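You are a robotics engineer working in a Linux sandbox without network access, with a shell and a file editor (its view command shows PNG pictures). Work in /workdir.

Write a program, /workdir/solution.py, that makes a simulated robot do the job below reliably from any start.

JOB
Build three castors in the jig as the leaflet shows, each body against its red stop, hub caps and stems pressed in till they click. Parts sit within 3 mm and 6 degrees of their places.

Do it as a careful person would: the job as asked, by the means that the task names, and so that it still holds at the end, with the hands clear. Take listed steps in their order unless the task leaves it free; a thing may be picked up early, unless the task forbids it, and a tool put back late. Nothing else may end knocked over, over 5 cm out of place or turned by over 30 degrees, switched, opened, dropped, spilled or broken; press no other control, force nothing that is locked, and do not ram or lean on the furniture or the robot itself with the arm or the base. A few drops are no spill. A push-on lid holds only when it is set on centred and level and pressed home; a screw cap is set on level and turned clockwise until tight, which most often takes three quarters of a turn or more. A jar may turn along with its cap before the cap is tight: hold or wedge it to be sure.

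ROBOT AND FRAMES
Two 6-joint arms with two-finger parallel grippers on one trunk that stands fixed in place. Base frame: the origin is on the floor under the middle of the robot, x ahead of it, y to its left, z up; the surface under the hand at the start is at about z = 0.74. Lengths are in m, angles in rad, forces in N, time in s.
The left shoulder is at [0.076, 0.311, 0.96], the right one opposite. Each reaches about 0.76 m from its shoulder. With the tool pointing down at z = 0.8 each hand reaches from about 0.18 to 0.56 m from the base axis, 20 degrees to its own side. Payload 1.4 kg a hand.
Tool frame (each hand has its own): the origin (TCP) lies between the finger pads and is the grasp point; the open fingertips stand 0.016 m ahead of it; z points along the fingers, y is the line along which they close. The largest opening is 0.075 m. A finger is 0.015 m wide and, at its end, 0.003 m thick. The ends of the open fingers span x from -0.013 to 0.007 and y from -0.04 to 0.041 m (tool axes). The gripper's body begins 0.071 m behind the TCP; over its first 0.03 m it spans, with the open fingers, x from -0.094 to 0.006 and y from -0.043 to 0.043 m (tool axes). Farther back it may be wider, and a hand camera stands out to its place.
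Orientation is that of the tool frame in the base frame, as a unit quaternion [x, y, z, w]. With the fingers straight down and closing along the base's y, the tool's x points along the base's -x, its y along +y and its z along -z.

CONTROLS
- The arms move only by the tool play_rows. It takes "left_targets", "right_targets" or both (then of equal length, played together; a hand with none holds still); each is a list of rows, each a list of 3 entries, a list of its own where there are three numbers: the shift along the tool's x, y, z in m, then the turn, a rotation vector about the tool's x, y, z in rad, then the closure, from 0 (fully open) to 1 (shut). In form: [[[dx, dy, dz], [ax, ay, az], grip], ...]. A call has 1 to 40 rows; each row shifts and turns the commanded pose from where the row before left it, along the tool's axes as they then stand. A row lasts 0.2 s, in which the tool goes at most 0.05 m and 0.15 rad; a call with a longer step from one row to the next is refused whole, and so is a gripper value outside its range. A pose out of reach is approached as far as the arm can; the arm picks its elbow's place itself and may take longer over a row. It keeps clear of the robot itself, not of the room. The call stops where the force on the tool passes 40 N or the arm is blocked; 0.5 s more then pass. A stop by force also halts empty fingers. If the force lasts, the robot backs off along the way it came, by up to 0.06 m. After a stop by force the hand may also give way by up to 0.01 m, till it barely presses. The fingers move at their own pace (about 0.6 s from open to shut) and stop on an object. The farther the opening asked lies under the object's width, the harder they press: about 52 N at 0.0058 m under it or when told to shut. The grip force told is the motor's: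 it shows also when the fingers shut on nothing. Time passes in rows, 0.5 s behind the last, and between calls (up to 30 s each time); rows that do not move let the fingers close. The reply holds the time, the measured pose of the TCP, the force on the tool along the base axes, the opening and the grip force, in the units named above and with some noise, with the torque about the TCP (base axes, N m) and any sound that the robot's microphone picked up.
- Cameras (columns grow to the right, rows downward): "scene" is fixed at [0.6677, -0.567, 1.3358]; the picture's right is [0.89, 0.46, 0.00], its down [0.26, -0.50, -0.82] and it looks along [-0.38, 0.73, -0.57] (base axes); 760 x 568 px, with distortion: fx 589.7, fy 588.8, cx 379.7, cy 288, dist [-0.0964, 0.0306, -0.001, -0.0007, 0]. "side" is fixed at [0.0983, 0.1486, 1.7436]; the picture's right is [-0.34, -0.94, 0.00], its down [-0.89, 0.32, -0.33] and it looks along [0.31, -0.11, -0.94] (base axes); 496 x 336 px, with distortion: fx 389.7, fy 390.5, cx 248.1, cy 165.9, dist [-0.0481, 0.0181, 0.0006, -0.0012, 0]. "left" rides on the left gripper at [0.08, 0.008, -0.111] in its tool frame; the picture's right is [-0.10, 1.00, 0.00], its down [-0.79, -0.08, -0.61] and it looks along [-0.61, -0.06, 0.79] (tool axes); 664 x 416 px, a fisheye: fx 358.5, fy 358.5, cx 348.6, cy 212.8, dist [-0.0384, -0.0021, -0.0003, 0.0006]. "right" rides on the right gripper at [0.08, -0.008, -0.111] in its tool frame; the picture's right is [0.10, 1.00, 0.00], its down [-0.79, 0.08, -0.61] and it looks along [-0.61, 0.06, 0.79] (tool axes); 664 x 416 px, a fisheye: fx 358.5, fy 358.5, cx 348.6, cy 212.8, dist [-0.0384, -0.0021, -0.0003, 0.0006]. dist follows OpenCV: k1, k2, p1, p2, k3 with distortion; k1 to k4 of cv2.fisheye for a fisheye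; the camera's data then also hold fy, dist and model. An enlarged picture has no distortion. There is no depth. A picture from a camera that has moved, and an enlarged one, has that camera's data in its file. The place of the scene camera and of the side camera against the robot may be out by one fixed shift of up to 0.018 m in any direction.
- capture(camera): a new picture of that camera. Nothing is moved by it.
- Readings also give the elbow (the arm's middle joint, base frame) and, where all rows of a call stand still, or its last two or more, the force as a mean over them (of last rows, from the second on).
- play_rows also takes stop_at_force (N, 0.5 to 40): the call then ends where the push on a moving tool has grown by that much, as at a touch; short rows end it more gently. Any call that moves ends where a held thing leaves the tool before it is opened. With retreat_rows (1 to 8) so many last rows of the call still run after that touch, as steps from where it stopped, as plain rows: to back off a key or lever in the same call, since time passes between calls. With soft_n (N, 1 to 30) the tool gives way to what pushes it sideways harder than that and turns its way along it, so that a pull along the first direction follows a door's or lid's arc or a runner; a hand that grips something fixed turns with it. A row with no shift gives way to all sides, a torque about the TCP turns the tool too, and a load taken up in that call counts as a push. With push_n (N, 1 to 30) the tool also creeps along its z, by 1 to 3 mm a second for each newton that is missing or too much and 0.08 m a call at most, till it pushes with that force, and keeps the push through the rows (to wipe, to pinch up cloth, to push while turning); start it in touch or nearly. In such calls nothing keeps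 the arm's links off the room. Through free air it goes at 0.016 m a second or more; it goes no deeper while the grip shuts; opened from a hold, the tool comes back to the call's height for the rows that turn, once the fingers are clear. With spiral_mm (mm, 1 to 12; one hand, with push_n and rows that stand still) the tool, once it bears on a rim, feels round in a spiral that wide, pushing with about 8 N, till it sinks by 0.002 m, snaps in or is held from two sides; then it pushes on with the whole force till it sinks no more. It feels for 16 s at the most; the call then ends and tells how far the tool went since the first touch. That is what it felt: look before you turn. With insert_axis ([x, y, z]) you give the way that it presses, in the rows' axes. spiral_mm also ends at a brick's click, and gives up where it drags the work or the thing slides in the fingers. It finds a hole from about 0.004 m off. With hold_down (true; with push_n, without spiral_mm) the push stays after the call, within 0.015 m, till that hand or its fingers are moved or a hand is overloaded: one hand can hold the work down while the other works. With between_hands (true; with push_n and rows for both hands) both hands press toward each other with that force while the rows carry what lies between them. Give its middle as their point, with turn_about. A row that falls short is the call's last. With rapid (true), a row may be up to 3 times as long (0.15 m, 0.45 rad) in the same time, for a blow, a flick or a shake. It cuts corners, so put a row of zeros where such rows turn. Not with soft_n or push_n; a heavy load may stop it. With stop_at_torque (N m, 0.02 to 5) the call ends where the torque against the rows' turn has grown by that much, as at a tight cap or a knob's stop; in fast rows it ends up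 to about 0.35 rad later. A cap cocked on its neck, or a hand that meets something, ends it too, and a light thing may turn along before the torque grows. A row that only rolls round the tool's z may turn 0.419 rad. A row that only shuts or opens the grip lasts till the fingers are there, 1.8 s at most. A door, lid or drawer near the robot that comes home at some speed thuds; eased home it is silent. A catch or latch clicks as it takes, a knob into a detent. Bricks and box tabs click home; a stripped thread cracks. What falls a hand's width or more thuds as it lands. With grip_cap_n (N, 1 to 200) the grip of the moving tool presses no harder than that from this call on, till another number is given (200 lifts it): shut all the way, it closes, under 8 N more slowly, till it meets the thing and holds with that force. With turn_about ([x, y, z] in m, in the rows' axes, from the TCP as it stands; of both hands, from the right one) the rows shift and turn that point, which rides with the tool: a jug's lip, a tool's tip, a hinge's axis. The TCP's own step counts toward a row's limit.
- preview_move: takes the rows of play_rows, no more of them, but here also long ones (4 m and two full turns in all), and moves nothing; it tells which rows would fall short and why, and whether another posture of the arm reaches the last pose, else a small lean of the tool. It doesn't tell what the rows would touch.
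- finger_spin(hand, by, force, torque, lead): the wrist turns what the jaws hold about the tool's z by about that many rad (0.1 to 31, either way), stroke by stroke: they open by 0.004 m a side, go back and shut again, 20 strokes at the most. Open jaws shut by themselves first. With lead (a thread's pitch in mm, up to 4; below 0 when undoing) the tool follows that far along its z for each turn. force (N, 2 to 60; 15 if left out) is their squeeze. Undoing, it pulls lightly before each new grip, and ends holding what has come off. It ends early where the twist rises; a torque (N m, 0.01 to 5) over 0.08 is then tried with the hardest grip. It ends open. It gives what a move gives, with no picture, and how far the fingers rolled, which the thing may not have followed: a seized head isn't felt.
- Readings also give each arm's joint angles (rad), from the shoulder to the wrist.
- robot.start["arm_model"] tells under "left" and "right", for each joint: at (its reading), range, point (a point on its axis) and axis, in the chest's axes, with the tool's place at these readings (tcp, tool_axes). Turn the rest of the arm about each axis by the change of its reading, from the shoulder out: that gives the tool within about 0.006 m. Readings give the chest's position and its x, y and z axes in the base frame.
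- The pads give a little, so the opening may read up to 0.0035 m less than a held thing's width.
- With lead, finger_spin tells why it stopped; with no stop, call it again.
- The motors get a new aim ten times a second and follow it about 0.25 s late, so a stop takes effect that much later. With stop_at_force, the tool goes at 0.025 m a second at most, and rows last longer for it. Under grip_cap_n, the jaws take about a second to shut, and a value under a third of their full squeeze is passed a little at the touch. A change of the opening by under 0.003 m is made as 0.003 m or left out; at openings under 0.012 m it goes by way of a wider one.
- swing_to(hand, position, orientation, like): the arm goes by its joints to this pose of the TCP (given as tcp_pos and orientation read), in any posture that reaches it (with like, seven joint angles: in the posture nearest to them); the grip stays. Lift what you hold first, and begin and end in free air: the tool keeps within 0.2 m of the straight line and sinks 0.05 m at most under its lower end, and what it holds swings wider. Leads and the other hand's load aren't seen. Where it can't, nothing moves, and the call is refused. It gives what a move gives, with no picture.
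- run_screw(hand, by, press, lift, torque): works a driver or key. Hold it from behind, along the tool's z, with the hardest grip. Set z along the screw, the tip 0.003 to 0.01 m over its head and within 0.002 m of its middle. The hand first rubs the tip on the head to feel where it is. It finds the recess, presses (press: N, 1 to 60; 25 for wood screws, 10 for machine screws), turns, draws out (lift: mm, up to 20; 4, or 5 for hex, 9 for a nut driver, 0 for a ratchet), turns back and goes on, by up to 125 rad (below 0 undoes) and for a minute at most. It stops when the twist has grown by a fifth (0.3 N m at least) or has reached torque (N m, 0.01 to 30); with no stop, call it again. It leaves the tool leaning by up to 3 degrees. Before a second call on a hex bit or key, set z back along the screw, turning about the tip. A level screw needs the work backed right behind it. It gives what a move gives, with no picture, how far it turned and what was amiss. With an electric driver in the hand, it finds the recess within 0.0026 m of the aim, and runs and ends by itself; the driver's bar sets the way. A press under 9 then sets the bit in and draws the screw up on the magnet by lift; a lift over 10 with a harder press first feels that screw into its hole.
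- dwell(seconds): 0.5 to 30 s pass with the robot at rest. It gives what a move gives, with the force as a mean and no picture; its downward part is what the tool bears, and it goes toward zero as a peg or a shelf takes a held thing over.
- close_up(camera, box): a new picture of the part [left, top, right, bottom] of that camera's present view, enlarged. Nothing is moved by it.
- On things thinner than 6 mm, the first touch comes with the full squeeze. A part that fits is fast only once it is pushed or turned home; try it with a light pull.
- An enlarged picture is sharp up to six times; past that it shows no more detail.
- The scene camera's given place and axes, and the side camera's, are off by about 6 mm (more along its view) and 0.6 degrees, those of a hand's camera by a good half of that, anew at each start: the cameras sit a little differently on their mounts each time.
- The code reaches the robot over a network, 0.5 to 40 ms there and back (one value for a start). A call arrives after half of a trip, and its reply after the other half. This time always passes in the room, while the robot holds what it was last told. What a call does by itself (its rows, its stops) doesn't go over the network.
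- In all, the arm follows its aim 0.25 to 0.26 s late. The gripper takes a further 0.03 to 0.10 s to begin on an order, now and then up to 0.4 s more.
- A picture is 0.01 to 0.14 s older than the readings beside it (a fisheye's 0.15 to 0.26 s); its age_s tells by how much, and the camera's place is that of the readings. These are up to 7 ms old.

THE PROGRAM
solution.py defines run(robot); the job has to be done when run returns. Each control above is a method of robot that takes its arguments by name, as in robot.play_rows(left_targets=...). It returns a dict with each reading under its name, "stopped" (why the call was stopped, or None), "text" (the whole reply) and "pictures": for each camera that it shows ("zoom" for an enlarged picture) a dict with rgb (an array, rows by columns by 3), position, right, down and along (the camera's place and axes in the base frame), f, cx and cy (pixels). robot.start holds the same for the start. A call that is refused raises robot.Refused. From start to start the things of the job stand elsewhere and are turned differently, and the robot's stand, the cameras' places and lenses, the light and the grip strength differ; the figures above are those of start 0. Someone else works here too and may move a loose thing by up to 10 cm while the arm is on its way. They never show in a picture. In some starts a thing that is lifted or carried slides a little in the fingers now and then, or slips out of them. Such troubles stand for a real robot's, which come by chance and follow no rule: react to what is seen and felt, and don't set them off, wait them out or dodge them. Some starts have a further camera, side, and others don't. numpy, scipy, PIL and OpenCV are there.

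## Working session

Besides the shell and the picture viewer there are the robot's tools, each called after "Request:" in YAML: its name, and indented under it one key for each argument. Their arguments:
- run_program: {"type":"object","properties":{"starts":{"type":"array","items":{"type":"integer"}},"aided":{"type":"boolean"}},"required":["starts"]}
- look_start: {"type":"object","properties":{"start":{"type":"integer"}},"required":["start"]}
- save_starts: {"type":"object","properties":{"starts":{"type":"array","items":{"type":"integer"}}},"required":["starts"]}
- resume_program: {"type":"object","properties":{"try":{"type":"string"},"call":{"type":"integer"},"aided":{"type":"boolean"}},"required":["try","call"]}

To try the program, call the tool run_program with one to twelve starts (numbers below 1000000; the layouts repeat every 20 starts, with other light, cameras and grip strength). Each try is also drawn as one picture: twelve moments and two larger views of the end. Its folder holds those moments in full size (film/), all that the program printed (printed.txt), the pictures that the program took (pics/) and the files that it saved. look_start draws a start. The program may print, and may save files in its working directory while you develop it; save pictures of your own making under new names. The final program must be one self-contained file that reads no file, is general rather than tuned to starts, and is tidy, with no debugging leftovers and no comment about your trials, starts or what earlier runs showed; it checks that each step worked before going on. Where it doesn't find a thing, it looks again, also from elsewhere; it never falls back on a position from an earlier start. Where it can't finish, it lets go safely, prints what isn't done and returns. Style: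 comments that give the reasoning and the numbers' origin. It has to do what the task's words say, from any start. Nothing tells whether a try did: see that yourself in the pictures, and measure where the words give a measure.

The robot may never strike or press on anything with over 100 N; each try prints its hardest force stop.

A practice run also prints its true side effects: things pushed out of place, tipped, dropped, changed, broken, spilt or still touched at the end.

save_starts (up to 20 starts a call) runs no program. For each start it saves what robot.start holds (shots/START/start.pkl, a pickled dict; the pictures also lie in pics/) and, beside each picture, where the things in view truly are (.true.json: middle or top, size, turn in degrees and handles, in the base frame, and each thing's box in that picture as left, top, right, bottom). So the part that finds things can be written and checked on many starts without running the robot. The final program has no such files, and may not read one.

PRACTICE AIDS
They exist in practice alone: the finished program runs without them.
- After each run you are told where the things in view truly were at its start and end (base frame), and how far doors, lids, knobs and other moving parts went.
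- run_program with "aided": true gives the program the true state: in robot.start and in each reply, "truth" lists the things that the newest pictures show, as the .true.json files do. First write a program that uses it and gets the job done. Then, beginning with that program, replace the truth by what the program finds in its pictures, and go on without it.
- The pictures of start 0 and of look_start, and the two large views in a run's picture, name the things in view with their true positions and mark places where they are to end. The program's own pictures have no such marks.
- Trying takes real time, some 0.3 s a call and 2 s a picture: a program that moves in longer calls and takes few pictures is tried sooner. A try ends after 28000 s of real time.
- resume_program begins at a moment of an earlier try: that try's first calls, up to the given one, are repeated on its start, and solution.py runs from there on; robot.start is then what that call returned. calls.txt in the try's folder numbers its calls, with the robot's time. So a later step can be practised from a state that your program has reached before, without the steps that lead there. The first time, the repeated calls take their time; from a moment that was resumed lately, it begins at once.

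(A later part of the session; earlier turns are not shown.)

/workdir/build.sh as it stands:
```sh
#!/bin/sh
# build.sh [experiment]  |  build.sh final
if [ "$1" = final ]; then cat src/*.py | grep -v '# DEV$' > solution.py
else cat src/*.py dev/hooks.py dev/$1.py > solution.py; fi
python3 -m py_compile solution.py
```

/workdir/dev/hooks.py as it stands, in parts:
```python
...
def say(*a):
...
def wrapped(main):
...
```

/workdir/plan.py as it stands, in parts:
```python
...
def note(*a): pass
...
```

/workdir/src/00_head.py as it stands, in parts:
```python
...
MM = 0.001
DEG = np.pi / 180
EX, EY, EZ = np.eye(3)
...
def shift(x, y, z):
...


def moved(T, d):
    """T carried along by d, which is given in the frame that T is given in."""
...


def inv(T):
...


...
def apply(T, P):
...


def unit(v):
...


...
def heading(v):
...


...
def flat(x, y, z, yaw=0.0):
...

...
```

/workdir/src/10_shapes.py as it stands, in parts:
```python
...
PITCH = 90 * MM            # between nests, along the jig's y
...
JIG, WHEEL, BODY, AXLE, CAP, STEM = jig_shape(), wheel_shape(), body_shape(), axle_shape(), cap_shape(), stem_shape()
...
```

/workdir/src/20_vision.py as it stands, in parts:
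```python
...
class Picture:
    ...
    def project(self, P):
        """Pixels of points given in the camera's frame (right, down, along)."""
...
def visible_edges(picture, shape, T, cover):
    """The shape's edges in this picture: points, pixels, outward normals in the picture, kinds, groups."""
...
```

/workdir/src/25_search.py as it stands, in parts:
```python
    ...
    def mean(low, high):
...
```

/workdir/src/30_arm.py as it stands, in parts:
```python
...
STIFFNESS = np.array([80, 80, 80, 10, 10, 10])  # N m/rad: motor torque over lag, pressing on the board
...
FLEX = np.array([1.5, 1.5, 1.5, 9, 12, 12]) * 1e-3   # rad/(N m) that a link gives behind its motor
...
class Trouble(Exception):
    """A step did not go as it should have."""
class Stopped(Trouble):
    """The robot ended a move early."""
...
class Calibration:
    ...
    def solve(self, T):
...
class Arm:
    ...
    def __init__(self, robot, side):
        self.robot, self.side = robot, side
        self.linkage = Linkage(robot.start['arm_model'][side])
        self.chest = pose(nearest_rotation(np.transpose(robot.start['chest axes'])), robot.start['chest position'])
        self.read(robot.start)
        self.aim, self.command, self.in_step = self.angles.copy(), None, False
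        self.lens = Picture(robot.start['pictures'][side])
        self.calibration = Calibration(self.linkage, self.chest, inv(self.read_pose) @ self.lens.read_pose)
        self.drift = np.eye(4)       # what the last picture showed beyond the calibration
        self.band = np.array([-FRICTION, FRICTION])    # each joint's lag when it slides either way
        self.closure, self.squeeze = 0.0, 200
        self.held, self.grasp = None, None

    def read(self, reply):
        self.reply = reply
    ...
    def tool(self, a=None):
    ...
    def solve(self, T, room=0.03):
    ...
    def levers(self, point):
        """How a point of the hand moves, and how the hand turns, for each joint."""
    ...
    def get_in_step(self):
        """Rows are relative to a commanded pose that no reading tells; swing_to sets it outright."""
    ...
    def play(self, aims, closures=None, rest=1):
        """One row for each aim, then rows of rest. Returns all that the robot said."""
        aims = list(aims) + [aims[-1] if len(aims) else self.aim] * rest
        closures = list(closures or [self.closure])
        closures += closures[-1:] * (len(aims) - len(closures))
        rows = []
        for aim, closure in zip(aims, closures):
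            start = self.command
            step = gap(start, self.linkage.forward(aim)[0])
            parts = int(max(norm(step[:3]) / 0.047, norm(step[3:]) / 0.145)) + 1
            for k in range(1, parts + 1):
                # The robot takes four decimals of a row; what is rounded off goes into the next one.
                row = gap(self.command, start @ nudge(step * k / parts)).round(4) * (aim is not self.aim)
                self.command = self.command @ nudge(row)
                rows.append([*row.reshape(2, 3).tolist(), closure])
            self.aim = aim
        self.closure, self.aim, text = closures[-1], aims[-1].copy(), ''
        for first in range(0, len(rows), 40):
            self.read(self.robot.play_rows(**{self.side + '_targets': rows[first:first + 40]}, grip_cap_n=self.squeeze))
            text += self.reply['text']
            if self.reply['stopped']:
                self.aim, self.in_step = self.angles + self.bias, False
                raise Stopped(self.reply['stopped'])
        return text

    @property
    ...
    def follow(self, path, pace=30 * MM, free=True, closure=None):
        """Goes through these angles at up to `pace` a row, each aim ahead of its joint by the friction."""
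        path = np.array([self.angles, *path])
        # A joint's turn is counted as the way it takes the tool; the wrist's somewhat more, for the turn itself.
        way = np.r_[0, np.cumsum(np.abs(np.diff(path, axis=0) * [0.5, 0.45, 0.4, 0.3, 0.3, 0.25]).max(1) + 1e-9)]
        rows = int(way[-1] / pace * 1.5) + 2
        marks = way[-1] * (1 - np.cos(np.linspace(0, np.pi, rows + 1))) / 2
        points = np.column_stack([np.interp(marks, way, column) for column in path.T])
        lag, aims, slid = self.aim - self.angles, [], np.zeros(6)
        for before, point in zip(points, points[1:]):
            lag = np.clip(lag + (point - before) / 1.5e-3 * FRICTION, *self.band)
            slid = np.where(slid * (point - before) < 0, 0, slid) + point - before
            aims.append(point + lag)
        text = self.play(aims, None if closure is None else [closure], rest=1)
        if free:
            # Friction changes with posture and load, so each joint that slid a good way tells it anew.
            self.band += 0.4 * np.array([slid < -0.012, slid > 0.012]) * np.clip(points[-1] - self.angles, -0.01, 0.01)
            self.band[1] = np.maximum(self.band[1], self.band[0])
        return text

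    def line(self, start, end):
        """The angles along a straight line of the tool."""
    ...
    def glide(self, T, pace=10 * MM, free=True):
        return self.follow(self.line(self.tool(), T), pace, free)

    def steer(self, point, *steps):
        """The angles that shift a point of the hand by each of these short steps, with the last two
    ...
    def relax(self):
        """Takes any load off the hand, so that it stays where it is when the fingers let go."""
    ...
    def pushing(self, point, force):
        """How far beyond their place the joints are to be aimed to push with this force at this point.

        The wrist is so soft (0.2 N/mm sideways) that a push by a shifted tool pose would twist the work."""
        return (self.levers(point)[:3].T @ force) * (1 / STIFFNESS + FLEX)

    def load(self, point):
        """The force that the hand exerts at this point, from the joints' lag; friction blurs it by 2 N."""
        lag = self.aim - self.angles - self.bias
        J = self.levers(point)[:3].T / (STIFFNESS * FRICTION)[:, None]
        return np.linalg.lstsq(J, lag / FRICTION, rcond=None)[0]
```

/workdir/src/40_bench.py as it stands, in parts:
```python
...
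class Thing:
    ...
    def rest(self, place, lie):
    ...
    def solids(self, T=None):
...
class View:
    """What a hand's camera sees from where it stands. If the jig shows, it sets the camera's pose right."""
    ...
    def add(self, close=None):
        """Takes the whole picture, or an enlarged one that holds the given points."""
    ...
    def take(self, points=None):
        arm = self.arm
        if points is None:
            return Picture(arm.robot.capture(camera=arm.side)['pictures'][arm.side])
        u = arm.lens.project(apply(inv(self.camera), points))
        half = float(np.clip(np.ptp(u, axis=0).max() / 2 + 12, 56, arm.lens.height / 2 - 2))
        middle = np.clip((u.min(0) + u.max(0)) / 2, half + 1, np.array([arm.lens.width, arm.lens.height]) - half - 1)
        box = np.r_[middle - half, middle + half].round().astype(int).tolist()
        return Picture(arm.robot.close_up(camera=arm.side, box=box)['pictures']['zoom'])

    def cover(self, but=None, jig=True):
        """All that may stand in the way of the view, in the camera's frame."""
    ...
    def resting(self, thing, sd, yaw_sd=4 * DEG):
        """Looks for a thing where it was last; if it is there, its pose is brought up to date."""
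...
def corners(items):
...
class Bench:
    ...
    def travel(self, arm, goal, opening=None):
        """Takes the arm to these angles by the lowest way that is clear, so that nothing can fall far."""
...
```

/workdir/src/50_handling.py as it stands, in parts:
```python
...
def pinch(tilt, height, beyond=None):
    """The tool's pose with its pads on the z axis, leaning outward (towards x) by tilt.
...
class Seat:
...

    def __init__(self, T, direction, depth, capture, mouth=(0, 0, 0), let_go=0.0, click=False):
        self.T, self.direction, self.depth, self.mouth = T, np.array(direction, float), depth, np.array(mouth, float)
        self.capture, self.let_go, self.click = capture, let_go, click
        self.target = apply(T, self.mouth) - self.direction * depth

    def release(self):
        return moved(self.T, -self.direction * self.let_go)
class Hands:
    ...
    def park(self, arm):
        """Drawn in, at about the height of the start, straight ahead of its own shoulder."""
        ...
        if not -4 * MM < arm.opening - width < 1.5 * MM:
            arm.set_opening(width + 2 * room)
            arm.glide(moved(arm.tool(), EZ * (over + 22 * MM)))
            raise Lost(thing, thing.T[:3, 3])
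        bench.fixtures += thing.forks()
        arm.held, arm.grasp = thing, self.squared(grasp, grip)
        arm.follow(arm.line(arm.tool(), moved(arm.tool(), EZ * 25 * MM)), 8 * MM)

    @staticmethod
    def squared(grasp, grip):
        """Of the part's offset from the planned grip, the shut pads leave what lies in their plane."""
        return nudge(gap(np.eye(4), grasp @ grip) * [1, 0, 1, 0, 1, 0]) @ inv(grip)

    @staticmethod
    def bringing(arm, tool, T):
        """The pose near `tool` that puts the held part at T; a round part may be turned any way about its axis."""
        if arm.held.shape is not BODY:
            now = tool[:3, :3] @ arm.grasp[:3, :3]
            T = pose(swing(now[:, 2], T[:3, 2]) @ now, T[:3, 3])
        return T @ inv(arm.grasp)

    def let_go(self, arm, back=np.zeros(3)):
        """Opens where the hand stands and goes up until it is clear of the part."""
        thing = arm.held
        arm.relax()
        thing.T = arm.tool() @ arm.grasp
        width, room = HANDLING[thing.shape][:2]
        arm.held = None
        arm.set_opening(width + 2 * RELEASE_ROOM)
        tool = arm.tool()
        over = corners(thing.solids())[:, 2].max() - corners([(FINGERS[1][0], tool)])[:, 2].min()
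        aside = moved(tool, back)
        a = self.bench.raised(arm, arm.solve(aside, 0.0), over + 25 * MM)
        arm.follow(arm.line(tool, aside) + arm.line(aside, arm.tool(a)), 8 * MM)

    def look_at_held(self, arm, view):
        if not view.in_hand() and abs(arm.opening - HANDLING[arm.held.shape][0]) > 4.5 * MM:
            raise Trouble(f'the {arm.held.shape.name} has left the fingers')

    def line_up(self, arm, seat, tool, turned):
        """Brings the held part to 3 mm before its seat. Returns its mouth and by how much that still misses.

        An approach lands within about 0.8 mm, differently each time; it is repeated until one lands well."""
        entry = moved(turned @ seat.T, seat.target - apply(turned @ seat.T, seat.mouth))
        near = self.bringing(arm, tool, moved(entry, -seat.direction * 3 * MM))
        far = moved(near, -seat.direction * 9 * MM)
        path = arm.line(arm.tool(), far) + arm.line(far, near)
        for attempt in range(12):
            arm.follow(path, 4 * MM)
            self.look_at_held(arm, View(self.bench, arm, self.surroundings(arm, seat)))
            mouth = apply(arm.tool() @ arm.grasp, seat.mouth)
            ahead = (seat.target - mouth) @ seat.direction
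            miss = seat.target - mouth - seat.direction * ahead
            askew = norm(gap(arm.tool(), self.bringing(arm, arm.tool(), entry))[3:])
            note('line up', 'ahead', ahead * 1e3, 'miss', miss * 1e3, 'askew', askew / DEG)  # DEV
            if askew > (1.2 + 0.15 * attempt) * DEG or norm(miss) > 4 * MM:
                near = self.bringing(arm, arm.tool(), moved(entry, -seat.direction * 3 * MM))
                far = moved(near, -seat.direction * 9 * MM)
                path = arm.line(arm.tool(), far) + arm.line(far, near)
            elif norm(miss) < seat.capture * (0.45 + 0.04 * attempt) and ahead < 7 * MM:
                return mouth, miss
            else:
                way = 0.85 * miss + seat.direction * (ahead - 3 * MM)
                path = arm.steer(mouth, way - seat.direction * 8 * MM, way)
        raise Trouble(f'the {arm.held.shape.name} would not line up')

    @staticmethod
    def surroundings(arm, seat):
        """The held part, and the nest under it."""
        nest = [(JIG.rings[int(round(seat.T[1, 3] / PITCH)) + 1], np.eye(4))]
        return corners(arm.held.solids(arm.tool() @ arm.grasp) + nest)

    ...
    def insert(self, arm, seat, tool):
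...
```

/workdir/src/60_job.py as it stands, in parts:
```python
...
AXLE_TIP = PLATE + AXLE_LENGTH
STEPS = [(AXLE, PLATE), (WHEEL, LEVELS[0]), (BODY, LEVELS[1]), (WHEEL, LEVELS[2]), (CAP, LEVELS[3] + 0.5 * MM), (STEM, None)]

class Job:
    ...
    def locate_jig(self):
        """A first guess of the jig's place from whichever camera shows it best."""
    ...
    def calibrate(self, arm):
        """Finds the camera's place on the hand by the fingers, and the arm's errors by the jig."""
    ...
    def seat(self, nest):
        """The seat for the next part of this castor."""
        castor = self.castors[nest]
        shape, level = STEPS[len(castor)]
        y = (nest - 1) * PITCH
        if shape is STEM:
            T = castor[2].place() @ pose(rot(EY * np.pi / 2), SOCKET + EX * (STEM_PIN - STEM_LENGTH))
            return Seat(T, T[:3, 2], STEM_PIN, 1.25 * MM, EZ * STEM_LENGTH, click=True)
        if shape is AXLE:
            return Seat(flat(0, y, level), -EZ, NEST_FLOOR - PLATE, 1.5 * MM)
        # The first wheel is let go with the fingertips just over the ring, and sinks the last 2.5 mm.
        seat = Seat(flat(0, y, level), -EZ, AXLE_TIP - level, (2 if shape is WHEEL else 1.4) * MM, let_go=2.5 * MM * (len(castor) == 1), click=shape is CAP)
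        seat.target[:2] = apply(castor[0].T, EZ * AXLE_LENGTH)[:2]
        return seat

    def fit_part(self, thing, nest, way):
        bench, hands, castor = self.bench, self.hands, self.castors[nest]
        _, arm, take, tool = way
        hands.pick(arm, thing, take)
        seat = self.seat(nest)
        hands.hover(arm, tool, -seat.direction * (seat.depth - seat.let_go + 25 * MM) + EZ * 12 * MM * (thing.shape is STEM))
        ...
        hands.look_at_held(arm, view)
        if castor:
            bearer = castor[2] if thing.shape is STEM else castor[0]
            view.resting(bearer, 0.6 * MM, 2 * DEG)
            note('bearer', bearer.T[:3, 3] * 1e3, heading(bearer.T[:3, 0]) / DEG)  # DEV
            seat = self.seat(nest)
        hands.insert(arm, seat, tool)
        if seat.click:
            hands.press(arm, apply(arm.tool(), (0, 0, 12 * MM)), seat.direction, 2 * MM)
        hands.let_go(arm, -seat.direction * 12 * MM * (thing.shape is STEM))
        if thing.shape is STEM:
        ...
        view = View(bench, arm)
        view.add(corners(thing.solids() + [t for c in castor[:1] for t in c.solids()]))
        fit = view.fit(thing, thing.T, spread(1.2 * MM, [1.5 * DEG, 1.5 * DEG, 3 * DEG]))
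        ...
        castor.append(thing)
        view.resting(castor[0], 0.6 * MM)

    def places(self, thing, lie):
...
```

View /workdir/tmp/ov.png

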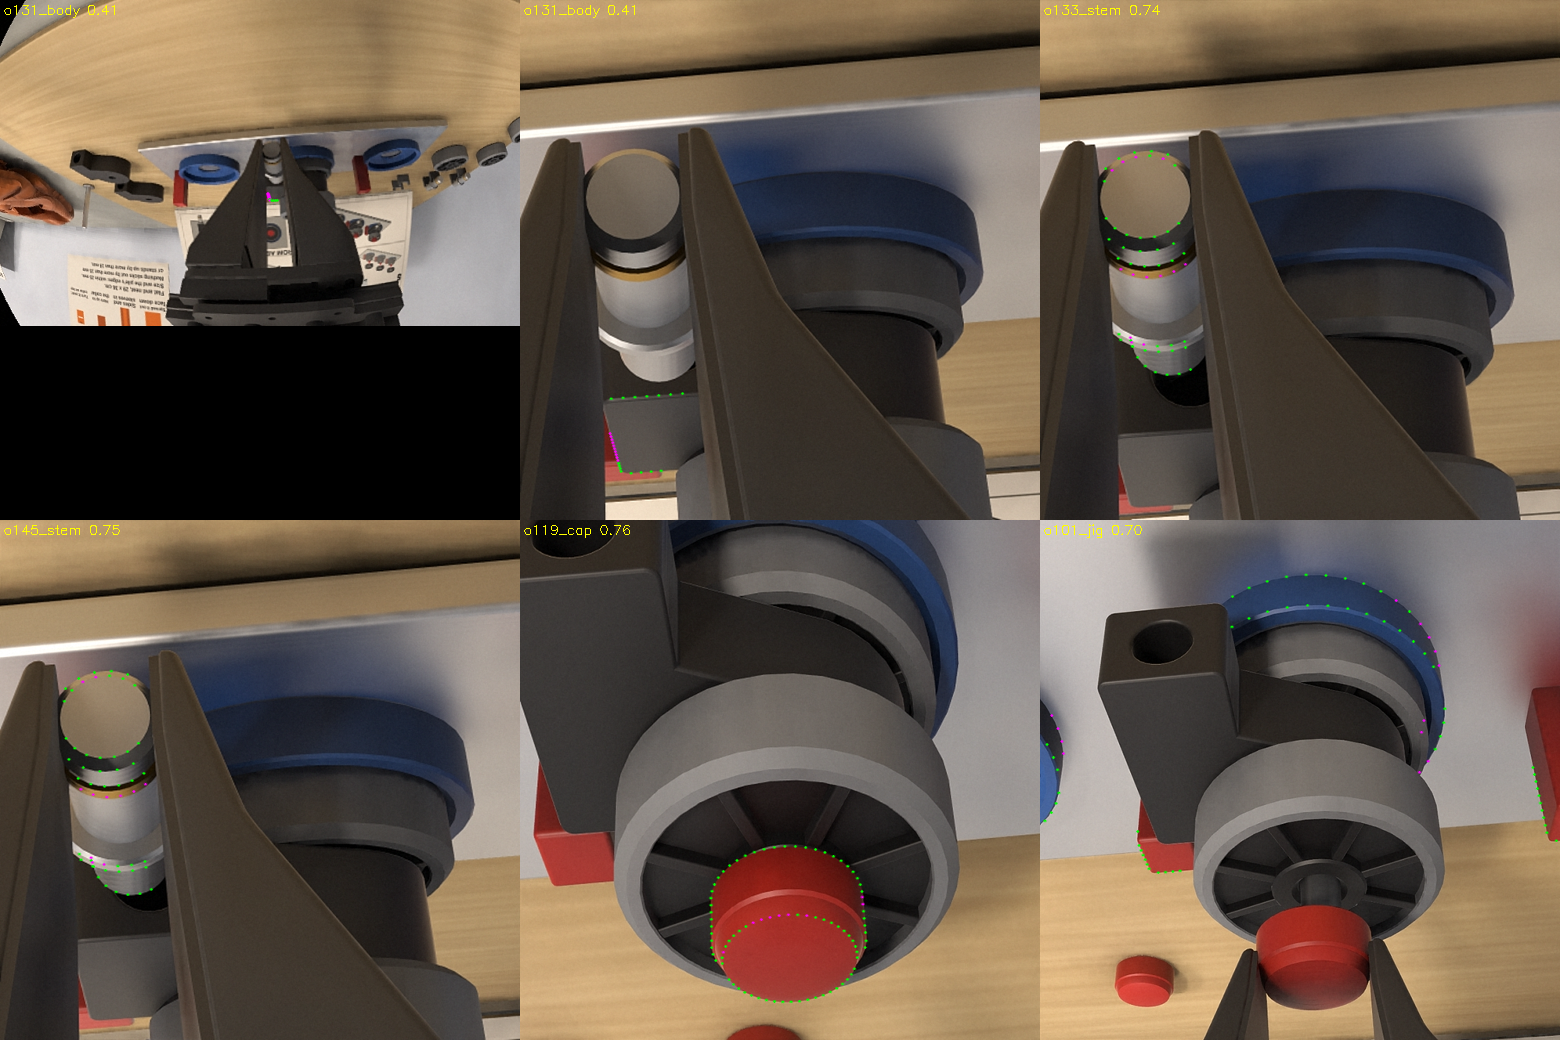

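```bash
cd /workdir && python3 - <<'E'
def edit(f,*pairs):
    s=open(f).read()
    for a,b in zip(pairs[::2],pairs[1::2]):
        assert s.count(a)==1,(s.count(a),a)
        s=s.replace(a,b)
    open(f,'w').write(s)
open('ed.py','w').write('''def edit(f,*pairs):
    s=open(f).read()
    for a,b in zip(pairs[::2],pairs[1::2]):
        assert s.count(a)==1,(s.count(a),a)
        s=s.replace(a,b)
    open(f,'w').write(s)
def between(f,a,b,new):
    s=open(f).read(); i=s.index(a); j=s.index(b,i) if b else len(s)
    open(f,'w').write(s[:i]+new+s[j:])
''')
exec(open('ed.py').read())
edit('src/40_bench.py','''        u = arm.lens.project(apply(inv(self.camera), points))
''','''        u = arm.lens.project(apply(inv(self.camera), points))
        if not self.pictures:
            # A view's first picture has to show enough of the jig as well, if that can be had.
            jig = visible_edges(arm.lens, JIG, inv(self.camera), self.cover(jig=False))[1]
            both = np.vstack([u, jig[np.argsort(np.abs(jig - u.mean(0)).max(1))[:60]]])
            u = both if np.ptp(both, axis=0).max() < arm.lens.height else u
''')
edit('src/30_arm.py','''        return (self.levers(point)[:3].T @ force) * (1 / STIFFNESS + FLEX)
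''','''        return (self.levers(point)[:3].T @ force) * (1 / STIFFNESS + FLEX)

    def give(self, point, force):
        """How much farther than it is the point is read while it pushes with this force."""
        J = self.levers(point)[:3]
        return J @ (J.T @ force * FLEX)
''')
between('src/50_handling.py','    @staticmethod\n    def surroundings',None,'''    @staticmethod
    def surroundings(arm, seat):
        """The held part, and the nest under it."""
        nest = [(JIG.rings[int(round(seat.T[1, 3] / PITCH)) + 1], np.eye(4))]
        return corners(arm.held.solids(arm.tool() @ arm.grasp) + nest)

    @staticmethod
    def depth(arm, seat, force=0.0):
        mouth = apply(arm.tool() @ arm.grasp, seat.mouth)
        return (mouth - arm.give(mouth, force * seat.direction) - seat.target) @ seat.direction

    def enter(self, arm, seat, tool):
        """Gets the part started. What pictures tell worst is the distance, so further tries go round the aim."""
        across = np.linalg.svd(seat.direction[None])[2][1:]
        sight = across @ (seat.target - apply(arm.tool(), arm.calibration.mount[:3, 3]))
        along = unit(sight @ across)
        for i, j in ((0, 0), (1, 0), (-1, 0), (0, 1), (0, -1), (0, 0), (2, 0), (-2, 0)):
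            aside = 0.8 * MM * (i * along + j * np.cross(seat.direction, along))
            mouth, miss = self.line_up(arm, seat, tool, aside)
            trial = min(7 * MM, seat.depth + 2 * MM)
            arm.follow(arm.steer(mouth, 0.4 * miss + seat.direction * (trial - self.depth(arm, seat))), 1.2 * MM, free=False)
            slack, pushing = arm.aim.copy(), arm.pushing(mouth, seat.direction)
            for force in (0, 1.5, 3):
                if force:
                    arm.play(np.linspace(arm.aim, slack + force * pushing, 4)[1:])
                note('tried', aside * 1e3, force, self.depth(arm, seat, force) * 1e3, arm.load(seat.target))  # DEV
                if self.depth(arm, seat, force) > min(4.5 * MM, seat.depth - 0.3 * MM):
                    return
            self.look_at_held(arm, View(self.bench, arm, self.surroundings(arm, seat)))  # DEV
            note('blocked at', (apply(arm.tool() @ arm.grasp, seat.mouth) - seat.target) * 1e3)  # DEV
            arm.relax()
            arm.glide(moved(arm.tool(), -seat.direction * 10 * MM), 4 * MM, free=False)
        raise Trouble(f'the {arm.held.shape.name} would not go in')

    def slide_home(self, arm, seat):
        end = moved(seat.release(), seat.direction * (0 if seat.let_go else 1.5 * MM))
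        down, home = (self.bringing(arm, arm.tool(), T) for T in (moved(seat.turned @ end, -seat.direction * 4 * MM), end))
        arm.follow(arm.line(arm.tool(), down) + arm.line(down, home), 4 * MM, free=False)
        note('home', (self.depth(arm, seat) - seat.depth) * 1e3, arm.load(seat.target))  # DEV

    def press(self, arm, seat):
        """Pushes ever harder until there is a click, and eases off again. Says whether there was one."""
        arm.relax()
        point = apply(arm.tool(), (0, 0, 12 * MM))
        stroke = max(seat.depth - self.depth(arm, seat), 0) + 1 * MM
        slack = arm.aim + arm.steer(point, seat.direction * stroke)[0] - arm.angles
        pushing, heard = arm.pushing(point, seat.direction), len(arm.sounds)
        for force in range(3, 34, 3):
            arm.play(np.linspace(arm.aim, slack + force * pushing, 4)[1:])
            note('press', force, arm.load(point), arm.reply[arm.side + '_force'], (apply(arm.tool(), (0, 0, .012)) - point) * 1e3, (self.depth(arm, seat, force) - seat.depth) * 1e3)  # DEV
            clicked = any('snap' in sound or 'click' in sound for sound in arm.sounds[heard:])
            if clicked:
                break
        arm.play(np.linspace(arm.aim, slack, 3 + force // 3)[1:])
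        return clicked
''')
edit('src/50_handling.py','def line_up(self, arm, seat, tool, turned):','def line_up(self, arm, seat, tool, aside):',
'''        entry = moved(turned @ seat.T, seat.target - apply(turned @ seat.T, seat.mouth))
''','''        target = seat.target + aside
        entry = moved(seat.turned @ seat.T, target - apply(seat.turned @ seat.T, seat.mouth))
''','''            ahead = (seat.target - mouth) @ seat.direction
            miss = seat.target - mouth - seat.direction * ahead
''','''            ahead = (target - mouth) @ seat.direction
            miss = target - mouth - seat.direction * ahead
''','''        self.target = apply(T, self.mouth) - self.direction * depth
''','''        self.target = apply(T, self.mouth) - self.direction * depth
        self.turned = T @ flat(0, 0, 0, turn) @ inv(T)
''','let_go=0.0, click=False):','let_go=0.0, click=False, turn=0.0):')
edit('src/30_arm.py','''        self.closure, self.aim, text = closures[-1], aims[-1].copy(), ''
''','''        self.closure, self.aim = closures[-1], aims[-1].copy()
''','''            text += self.reply['text']
''','''            self.sounds += [line for line in self.reply['text'].splitlines() if line.startswith('heard')]
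''','''                raise Stopped(self.reply['stopped'])
        return text
''','''                raise Stopped(self.reply['stopped'])
''','''then rows of rest. Returns all that the robot said."""''','''then rows of rest."""''',
"        text = self.play(aims, None if","        self.play(aims, None if","""            self.band[1] = np.maximum(self.band[1], self.band[0])
        return text
""","""            self.band[1] = np.maximum(self.band[1], self.band[0])
""","        return self.follow(self.line(self.tool(), T), pace, free)","        self.follow(self.line(self.tool(), T), pace, free)",
"        self.held, self.grasp = None, None\n","        self.held, self.grasp = None, None\n        self.sounds = []\n")
edit('src/60_job.py','''        hands.insert(arm, seat, tool)
        if seat.click:
            hands.press(arm, apply(arm.tool(), (0, 0, 12 * MM)), seat.direction, 2 * MM)
''','''        hands.enter(arm, seat, tool)
        if seat.depth > 10 * MM:
            hands.slide_home(arm, seat)
        if seat.click:
            hands.press(arm, seat)
''',"click=shape is CAP)","click=shape is CAP, turn=-4 * DEG * (shape is BODY))","LEVELS[3] + 0.5 * MM","LEVELS[3] + 1.2 * MM",
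"STEM_PIN, 1.25 * MM","STEM_PIN, 1.5 * MM",
'''        view.add(corners(thing.solids() + [t for c in castor[:1] for t in c.solids()]))''','''        view.add(corners(thing.solids() + [t for c in castor for t in c.solids()]))''',
'''        view.resting(castor[0], 0.6 * MM)
''','''        for part in castor[:3:2]:
            view.resting(part, 0.6 * MM, 2 * DEG)
''','''        if castor:
            bearer = castor[2] if thing.shape is STEM else castor[0]
''','''        if castor and thing.shape is not STEM:
            bearer = castor[0]
''')
E
./build.sh x1
```

```text
(no output)
```

Request:
run_program:
  starts: [0]

```text
start 0: the program ran to its end; ended at 363 s after 238 calls; force stops 0; side effects: twin jig was pushed out of place; picture: runs/018_start0/film.png
truly, at the start (base frame, m): castor axle middle [0.306, 0.005, 0.78], turned -144.0 degrees; castor wheel middle [0.35, 0.415, 0.757], turned -90.0 degrees; castor wheel middle [0.35, 0.335, 0.757], turned -90.0 degrees; castor body middle [0.36, -0.062, 0.758], turned -90.0 degrees; castor axle middle [0.307, -0.147, 0.78], turned -175.0 degrees; castor wheel middle [0.43, 0.415, 0.757], turned -90.0 degrees; castor wheel middle [0.43, 0.335, 0.757], turned -90.0 degrees; castor body middle [0.45, -0.062, 0.758], turned -90.0 degrees; castor axle middle [0.528, -0.153, 0.78], turned -54.0 degrees; castor wheel middle [0.51, 0.415, 0.757], turned -90.0 degrees; castor wheel middle [0.51, 0.335, 0.757], turned -90.0 degrees; castor body middle [0.54, -0.062, 0.758], turned -90.0 degrees; hub cap middle [0.6, 0.19, 0.755], turned -90.0 degrees; castor stem middle [0.592, 0.406, 0.766], turned -90.0 degrees; hub cap middle [0.6, 0.13, 0.755], turned -90.0 degrees; castor stem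 middle [0.592, 0.351, 0.766], turned -90.0 degrees
truly, at the end (base frame, m): castor axle middle [0.489, 0.114, 0.789], turned -171.0 degrees; castor wheel middle [0.35, 0.415, 0.757], turned -90.0 degrees; castor wheel middle [0.49, 0.095, 0.785], turned 175.0 degrees; castor body middle [0.477, 0.113, 0.786], turned -165.0 degrees; castor axle middle [0.307, -0.147, 0.78], turned -175.0 degrees; castor wheel middle [0.43, 0.415, 0.757], turned -90.0 degrees; castor wheel middle [0.488, 0.129, 0.794], turned -172.0 degrees; castor body middle [0.45, -0.062, 0.758], turned -90.0 degrees; castor axle middle [0.528, -0.153, 0.78], turned -54.0 degrees; castor wheel middle [0.51, 0.415, 0.757], turned -90.0 degrees; castor wheel middle [0.51, 0.335, 0.757], turned -90.0 degrees; castor body middle [0.54, -0.062, 0.758], turned -90.0 degrees; hub cap middle [0.487, 0.143, 0.797], turned -163.0 degrees; castor stem middle [0.592, 0.406, 0.766], turned -90.0 degrees; hub cap middle [0.6, 0.13, 0.755], turned -90.0 degrees; castor stem middle [0.592, 0.351, 0.766], turned -90.0 degrees
```

```bash
cd /workdir && grep -v ' jig o' runs/018_start0/log.txt | cut -c1-190 | sed -n '/direct cap/,$p' | grep -v 'held o' | head -130
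```

```text
135 direct cap [130.  45.   0.] (np.float64(0.5835435324768659), 'left')
137    fit o116_cap n 60 share 0.89 moved [-0.65  1.55 -2.78] [0.02 0.48 0.01]
138    fit o118_cap n 146 share 0.60 moved [ 0.19  0.29 -1.62] [0.06 0.44 0.03]
140    fit o120_cap n 60 share 0.82 moved [ 1.08 -0.17 -1.89] [0.02 0.38 0.01]
140 pick miss [-0.37 -0.29 -3.65] [ 0.    0.25 -0.09]
142    fit o122_cap n 60 share 0.83 moved [-0.09 -0.97 -1.9 ] [ 0.07  0.33 -0.04]
142 pick miss [-2.49 -0.45 -3.06] [0.05 0.83 0.02]
144    fit o124_cap n 60 share 0.79 moved [-0.29 -1.43 -2.02] [ 0.06  0.32 -0.07]
144 pick miss [-0.59 -0.23 -0.88] [0.2  0.97 0.07]
146 shut 0.02 51.80
150    fit o128_axle n 41 share 0.82 moved [-0.02  0.09  0.01] [ 0.07 -0.07  0.  ]
150 bearer [ 0.01  0.54 10.21] -0.00
152 line up ahead 3.80 miss [1.75 0.71 0.  ] askew 1.24
154 line up ahead 1.87 miss [ 0.19 -0.83  0.  ] askew 2.20
156 line up ahead 3.76 miss [ 0.11 -1.66  0.  ] askew 0.49
158 line up ahead 4.01 miss [-0.45 -1.2   0.  ] askew 0.30
160 line up ahead 3.73 miss [-0.   -1.07  0.  ] askew 0.36
162 line up ahead 3.42 miss [-0.41 -0.83  0.  ] askew 0.09
164 line up ahead 2.17 miss [-1.01  0.4   0.  ] askew 0.30
166 line up ahead 2.57 miss [-0.23  0.17  0.  ] askew 0.54
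167 tried [ 0. -0.  0.] 0 6.07 [ 1.56 -0.61 -3.97]
169 press 3 [ 0.77 -0.33 -4.76] [0.0, 0.1, 3.8] [-0.09  0.27 -0.75] -2.03
170 press 6 [ 0.65 -0.28 -7.7 ] [-2.5, 1.4, 6.2] [-0.86  0.25 -1.85] -2.23
171 press 9 [  0.47  -0.18 -10.7 ] [0.6, -0.6, 10.4] [-1.21  0.15 -2.46] -2.91
172 press 12 [  0.39  -0.23 -13.81] [1.0, 0.8, 13.4] [-1.5   0.85 -3.15] -3.50
173 TEXT heard: snap
173 press 15 [  0.42  -0.24 -16.73] [-0.4, -1.3, 15.8] [-3.35  1.52 -4.92] -2.94
179    fit o147_cap n 120 share 0.81 moved [-0.78  0.78  0.27] [0.51 1.02 0.01]
179 SEATED cap [-0.78  0.78  0.27] [0.51 1.02 0.01]
179    fit o148_cap n 120 share 0.80 moved [-0.44  0.59  0.01] [0.1  0.24 0.01]
179    fit o149_axle n 0 share 0.00 moved [0. 0. 0.] [0. 0. 0.]
179    fit o150_body n 160 share 0.75 moved [-0.24 -0.12 -0.05] [ 0.39 -0.31  0.28]
179 direct stem [ 99. 151.  17.] (np.float64(0.9200974582110486), 'left')
181    fit o152_stem n 101 share 0.79 moved [ 1.21  1.37 -0.74] [-0.35  0.6  -0.02]
182    fit o154_stem n 242 share 0.69 moved [1.11 0.32 0.72] [ 0.19  0.37 -0.03]
184    fit o156_stem n 93 share 0.70 moved [ 0.39 -1.77 -0.31] [ 0.93  0.25 -0.04]
184 pick miss [-0.51 -0.6  -0.55] [0.41 0.39 0.77]
186 shut 0.01 52.50
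192 line up ahead 5.19 miss [0.02 1.96 1.93] askew 0.65
194 line up ahead 4.58 miss [-0.   -0.35  0.78] askew 1.13
196 line up ahead 4.47 miss [-0.02 -1.61  1.11] askew 1.49
198 line up ahead 3.72 miss [-0.02 -1.46  1.09] askew 1.77
200 line up ahead 1.95 miss [0.01 0.62 0.48] askew 0.20
201 tried [ 0.  0. -0.] 0 2.86 [ 2.24  0.07 -3.19]
202 tried [ 0.  0. -0.] 1.50 2.01 [ 4.24 -0.09 -3.39]
203 tried [ 0.  0. -0.] 3 1.38 [ 5.73 -0.08 -3.18]
204 blocked at [ 2.01 -0.87 -1.27]
208 line up ahead 3.34 miss [0.   0.11 0.61] askew 0.17
209 tried [-0.   -0.08 -0.8 ] 0 1.41 [ 2.82 -0.02 -3.67]
210 tried [-0.   -0.08 -0.8 ] 1.50 0.79 [ 4.95 -0.23 -3.88]
211 tried [-0.   -0.08 -0.8 ] 3 1.23 [ 6.03 -0.13 -3.35]
212 blocked at [ 2.17 -0.91 -1.31]
216 line up ahead 2.19 miss [0.01 1.12 0.14] askew 0.04
218 line up ahead 4.58 miss [ 0.01  0.61 -0.09] askew 0.31
219 tried [0.   0.08 0.8 ] 0 5.92 [ 0.86  0.1  -1.73]
220 home -0.69 [ 1.43 -0.12 -2.55]
222 press 3 [ 3.29  0.01 -0.65] [-4.5, 0.5, 0.0] [1.39 0.45 0.45] -1.71
223 press 6 [ 6.39  0.01 -0.44] [-8.7, 2.2, -0.5] [2.57 0.29 0.97] -2.69
224 press 9 [ 9.47 -0.06 -0.33] [-10.8, 0.8, -0.1] [3.77 0.55 1.58] -3.64
225 press 12 [12.68 -0.08 -0.39] [-13.3, 0.1, 0.2] [4.57 0.36 2.05] -4.97
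226 press 15 [ 1.22 -0.08  3.49] [1.8, 0.3, -2.6] [95.31 -9.92 61.15] 83.46
227 press 18 [0.7  0.14 3.9 ] [0.2, -0.4, -2.6] [113.25 -12.3   80.59] 99.39
228 press 21 [ 1.32 -0.01  1.91] [0.5, -1.2, -3.8] [131.72 -14.48 106.22] 115.87
229 press 24 [ 1.69 -0.02  2.28] [-0.2, 0.6, -3.0] [145.94 -12.75 125.78] 128.18
230 press 27 [1.41 0.02 2.81] [0.3, -0.4, -4.4] [159.54 -10.32 148.38] 139.59
231 press 30 [1.4  0.09 3.15] [1.0, -0.6, -3.5] [171.39  -7.07 171.55] 149.13
232 press 33 [ 1.33 -0.04  3.45] [0.0, 0.4, -3.8] [183.61  -2.5  196.84] 158.64
238    fit o183_stem n 197 share 0.23 moved [ 1.04 -1.87 -1.63] [-0.29  2.72 -0.01]
238 SEATED stem [ 1.04 -1.87 -1.63] [-0.29  2.72 -0.01]
238    fit o184_stem n 195 share 0.21 moved [ 0.3  -1.88 -1.99] [ 0.08 -0.15 -0.01]
238    fit o185_axle n 0 share 0.00 moved [0. 0. 0.] [0. 0. 0.]
238    fit o186_body n 104 share 0.18 moved [0.82 4.25 0.13] [ 0.38 -0.04 -5.72]
238 cpu 12.07
```

View /workdir/runs/018_start0/film.png

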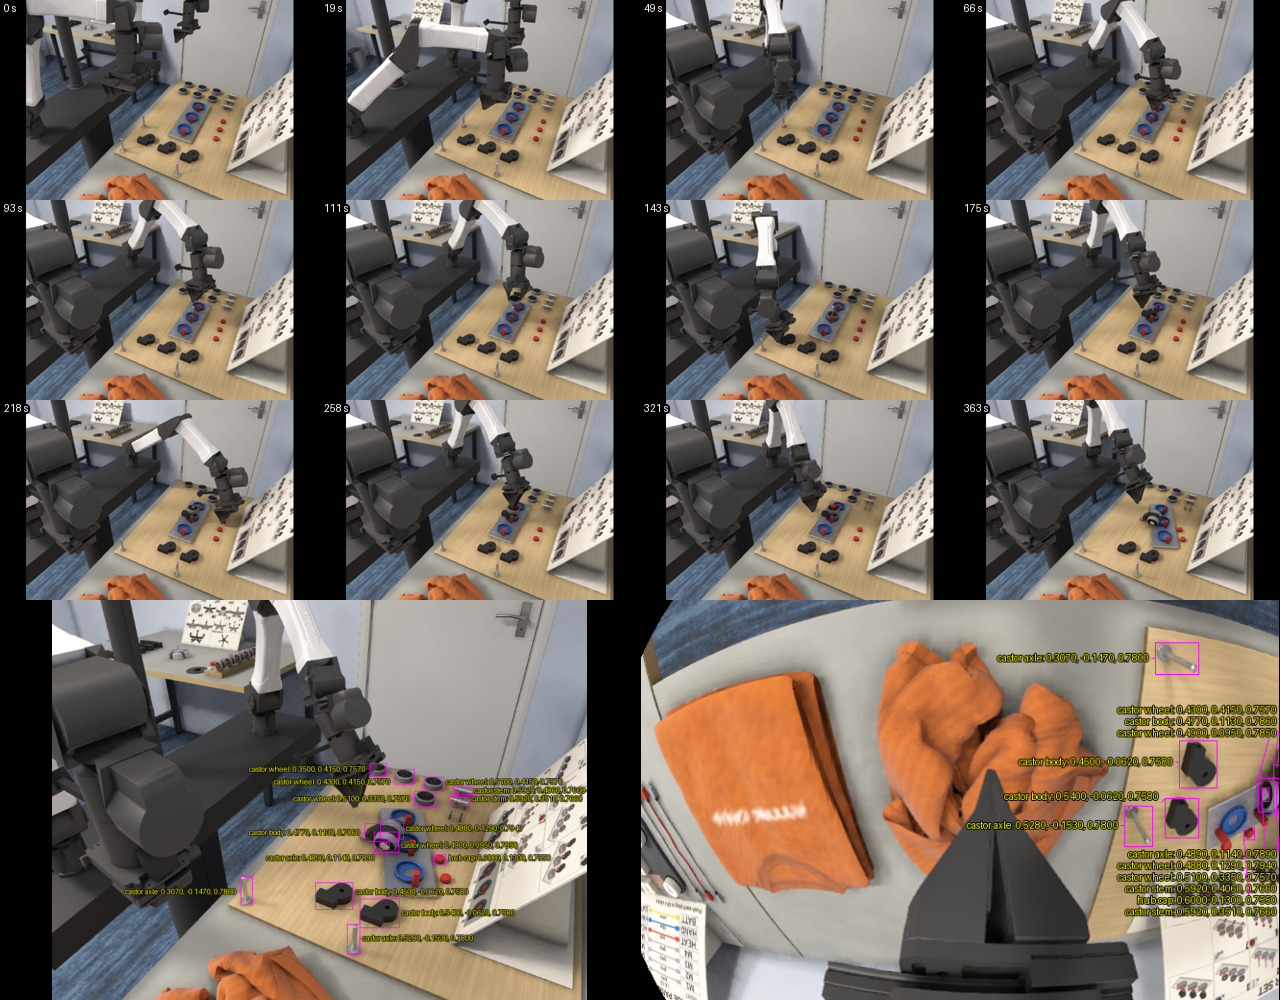

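```bash
cd /workdir && cat > dev/x5.py <<'E'
def main(robot):
    job=Job(robot); job.locate_jig(); B=job.bench; H=job.hands
    for a in job.arms: a.get_in_step()
    arm=job.arms[0]
    H.park(job.arms[1]); job.calibrate(arm)
    for y in(-33,57,-123):
        tool=shift(-3*MM,y*MM,0)@pinch(25*DEG,28*MM,0)
        B.travel(arm,arm.solve(moved(tool,(-0.01,0,0.04))),0.0)
        View(B,arm); arm.glide(tool,4*MM); v=View(B,arm); say('before',(inv(arm.drift)[:3,3])*1e3,heading(inv(arm.drift)[:3,0])/DEG)
        point=apply(arm.tool(),(0.0,0,0.016)); say('tip',point*1e3)
        slack=arm.aim+arm.steer(point,EX*7*MM)[0]-arm.angles; pushing=arm.pushing(point,EX); last=None
        for force in np.arange(2,26,1.0):
            arm.play(np.linspace(arm.aim,slack+force*pushing,3)[1:])
            p=apply(arm.tool(),(0,0,.016))
            say('F',force,arm.load(point),arm.reply['left_force'],(p-point)*1e3)
            if force>3 and p[0]-last>2.5*MM: break
            last=p[0]
        arm.play(np.linspace(arm.aim,slack,6)[1:]); arm.glide(moved(arm.tool(),-EX*0.01),4*MM,free=False)
        v=View(B,arm); say('after',v.anchored,(inv(arm.drift)[:3,3])*1e3,heading(inv(arm.drift)[:3,0])/DEG)
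        arm.glide(moved(arm.tool(),EZ*0.04))
run=wrapped(main)
E
./build.sh x5
```

```text
(no output)
```

Request:
run_program:
  starts: [0]

```text
start 0: the program ran to its end; ended at 80 s after 52 calls; force stops 0; side effects: none; picture: runs/019_start0/film.png
truly, at the start (base frame, m): castor axle middle [0.306, 0.005, 0.78], turned -144.0 degrees; castor wheel middle [0.35, 0.415, 0.757], turned -90.0 degrees; castor wheel middle [0.35, 0.335, 0.757], turned -90.0 degrees; castor body middle [0.36, -0.062, 0.758], turned -90.0 degrees; castor axle middle [0.307, -0.147, 0.78], turned -175.0 degrees; castor wheel middle [0.43, 0.415, 0.757], turned -90.0 degrees; castor wheel middle [0.43, 0.335, 0.757], turned -90.0 degrees; castor body middle [0.45, -0.062, 0.758], turned -90.0 degrees; castor axle middle [0.528, -0.153, 0.78], turned -54.0 degrees; castor wheel middle [0.51, 0.415, 0.757], turned -90.0 degrees; castor wheel middle [0.51, 0.335, 0.757], turned -90.0 degrees; castor body middle [0.54, -0.062, 0.758], turned -90.0 degrees; hub cap middle [0.6, 0.19, 0.755], turned -90.0 degrees; castor stem middle [0.592, 0.406, 0.766], turned -90.0 degrees; hub cap middle [0.6, 0.13, 0.755], turned -90.0 degrees; castor stem middle [0.592, 0.351, 0.766], turned -90.0 degrees
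truly, at the end (base frame, m): castor axle middle [0.307, 0.005, 0.78], turned -144.0 degrees; castor wheel middle [0.35, 0.415, 0.757], turned -90.0 degrees; castor wheel middle [0.35, 0.335, 0.757], turned -90.0 degrees; castor body middle [0.36, -0.062, 0.758], turned -90.0 degrees; castor axle middle [0.307, -0.147, 0.78], turned -175.0 degrees; castor wheel middle [0.43, 0.415, 0.757], turned -90.0 degrees; castor wheel middle [0.43, 0.335, 0.757], turned -90.0 degrees; castor body middle [0.416, -0.079, 0.758], turned -92.0 degrees; castor axle middle [0.528, -0.153, 0.78], turned -54.0 degrees; castor wheel middle [0.51, 0.415, 0.757], turned -90.0 degrees; castor wheel middle [0.51, 0.335, 0.757], turned -90.0 degrees; castor body middle [0.54, -0.062, 0.758], turned -90.0 degrees; hub cap middle [0.6, 0.19, 0.755], turned -90.0 degrees; castor stem middle [0.592, 0.406, 0.766], turned -90.0 degrees; hub cap middle [0.6, 0.13, 0.755], turned -90.0 degrees; castor stem middle [0.592, 0.351, 0.766], turned -90.0 degrees
```

```bash
cd /workdir && cut -c1-130 runs/019_start0/log.txt
```

```text
  5    jig o001_jig n 267 share 0.96 moved [-10.39  -3.61  -8.64] [-1.67  1.92  2.57]
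  6    fingers o002_fingers n 232 share 0.92 moved [-2.84 -0.27  0.53] [ 0.27 -0.29  0.18] [-0.74 -1.16 -2.15  5.49  5.25  0.12]
  6    jig o003_jig n 267 share 0.96 moved [ 1.63  0.63 -0.33] [-2.25  0.82  0.28]
  8    jig o004_jig n 258 share 0.93 moved [-1.72 -0.51  1.75] [-0.27  0.1   0.02]
 10    jig o005_jig n 237 share 0.88 moved [ 0.47  0.81 -0.26] [-0.02  0.08  0.15]
 10 before [ 0.24  0.59 -0.09] 0.11
 10 tip [-11.18 -33.16  30.91]
 11 F 2.00 [ 2.94 -0.12 -3.22] [-7.1, 1.2, 3.0] [ 5.84 -0.08  0.72]
 12 F 3.00 [ 4.54 -0.28 -3.71] [-5.9, -0.1, 3.8] [ 6.09 -0.04  1.05]
 13 F 4.00 [ 5.62 -0.27 -3.8 ] [-6.1, 0.4, 2.5] [ 6.47 -0.14  1.44]
 14 F 5.00 [ 6.68 -0.27 -3.76] [-9.1, 1.0, 2.2] [ 6.75 -0.05  1.56]
 15 F 6.00 [ 7.68 -0.25 -3.61] [-12.0, 2.0, 2.9] [ 7.33 -0.11  1.48]
 16 F 7.00 [ 8.66 -0.2  -3.57] [-8.6, -0.2, 3.6] [ 7.68 -0.2   1.85]
 17 F 8.00 [ 9.67 -0.23 -3.46] [-10.5, 1.0, 3.8] [ 7.98 -0.01  1.67]
 18 F 9.00 [10.73 -0.21 -3.43] [-13.2, 1.6, 3.3] [ 8.25 -0.01  1.79]
 19 F 10.00 [11.33 -0.14 -3.43] [-13.2, 1.2, 4.1] [11.71 -0.69  3.74]
 22    jig o006_jig n 233 share 0.86 moved [ 2.06 -1.52  0.52] [-0.2  -0.17  0.36]
 22 after True [ 1.31 -0.9   0.42] 0.27
 25    jig o007_jig n 266 share 0.90 moved [ 1.63  0.99 -0.29] [-0.1   0.09  0.53]
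 27    jig o008_jig n 239 share 0.87 moved [ 0.76  1.96 -0.61] [ 0.08 -0.01  0.48]
 27 before [ 0.46  1.61 -0.32] 0.36
 27 tip [-10.11  57.59  30.5 ]
 28 F 2.00 [ 3.33 -0.23 -3.6 ] [-7.1, 0.7, 2.1] [ 3.9  -0.06  0.44]
 29 F 3.00 [ 4.59 -0.22 -3.75] [-7.7, 1.0, 0.7] [ 4.18 -0.05  0.66]
 30 F 4.00 [ 5.62 -0.15 -3.61] [-9.3, 1.3, 3.0] [ 4.6  -0.21  0.71]
 31 F 5.00 [ 6.8  -0.17 -3.77] [-9.3, 0.4, 2.5] [ 4.97 -0.23  0.99]
 32 F 6.00 [ 7.83 -0.16 -3.65] [-11.4, 1.8, 2.8] [ 5.3  -0.22  0.96]
 33 F 7.00 [ 8.89 -0.17 -3.61] [-12.5, 0.6, 4.3] [ 5.75 -0.07  1.07]
 34 F 8.00 [ 9.82 -0.21 -3.84] [-10.1, 0.1, 4.8] [7.16 0.01 2.26]
 35 F 9.00 [10.21 -0.28 -4.11] [-12.0, 0.7, 4.3] [14.08 -0.29  5.89]
 38    jig o009_jig n 238 share 0.71 moved [3.72 0.67 0.97] [ 0.41 -0.56 -0.42]
 38 after True [3.32 0.54 0.86] -0.42
 41    jig o010_jig n 242 share 0.87 moved [ 5.91 -0.7  -0.27] [ 0.15  0.1  -0.72]
 43    jig o011_jig n 187 share 0.83 moved [ 5.53  0.84 -0.77] [ 0.08  0.19 -0.47]
 43 before [ 4.34  0.45 -0.92] -0.46
 43 tip [  -9.45 -124.33   30.99]
 44 F 2.00 [ 3.76 -0.59 -2.95] [-7.9, 1.8, 1.2] [ 3.68 -0.44  1.04]
 45 F 3.00 [ 4.76 -0.56 -2.88] [-6.4, 0.6, 3.0] [ 4.2  -0.32  1.38]
 46 F 4.00 [ 5.83 -0.51 -2.76] [-7.0, 0.2, 2.7] [ 4.27 -0.26  1.37]
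 47 F 5.00 [ 6.89 -0.5  -2.74] [-8.7, 0.7, 1.2] [ 4.57 -0.23  1.57]
 48 F 6.00 [ 7.35 -0.57 -2.93] [-9.2, 2.2, 3.2] [ 9.78 -0.78  4.05]
 51    jig o012_jig n 190 share 0.86 moved [ 5.85 -2.26  0.3 ] [-0.27 -0.08 -0.35]
 51 after True [ 4.45 -2.47  0.06] -0.33
 52 cpu 2.14
```

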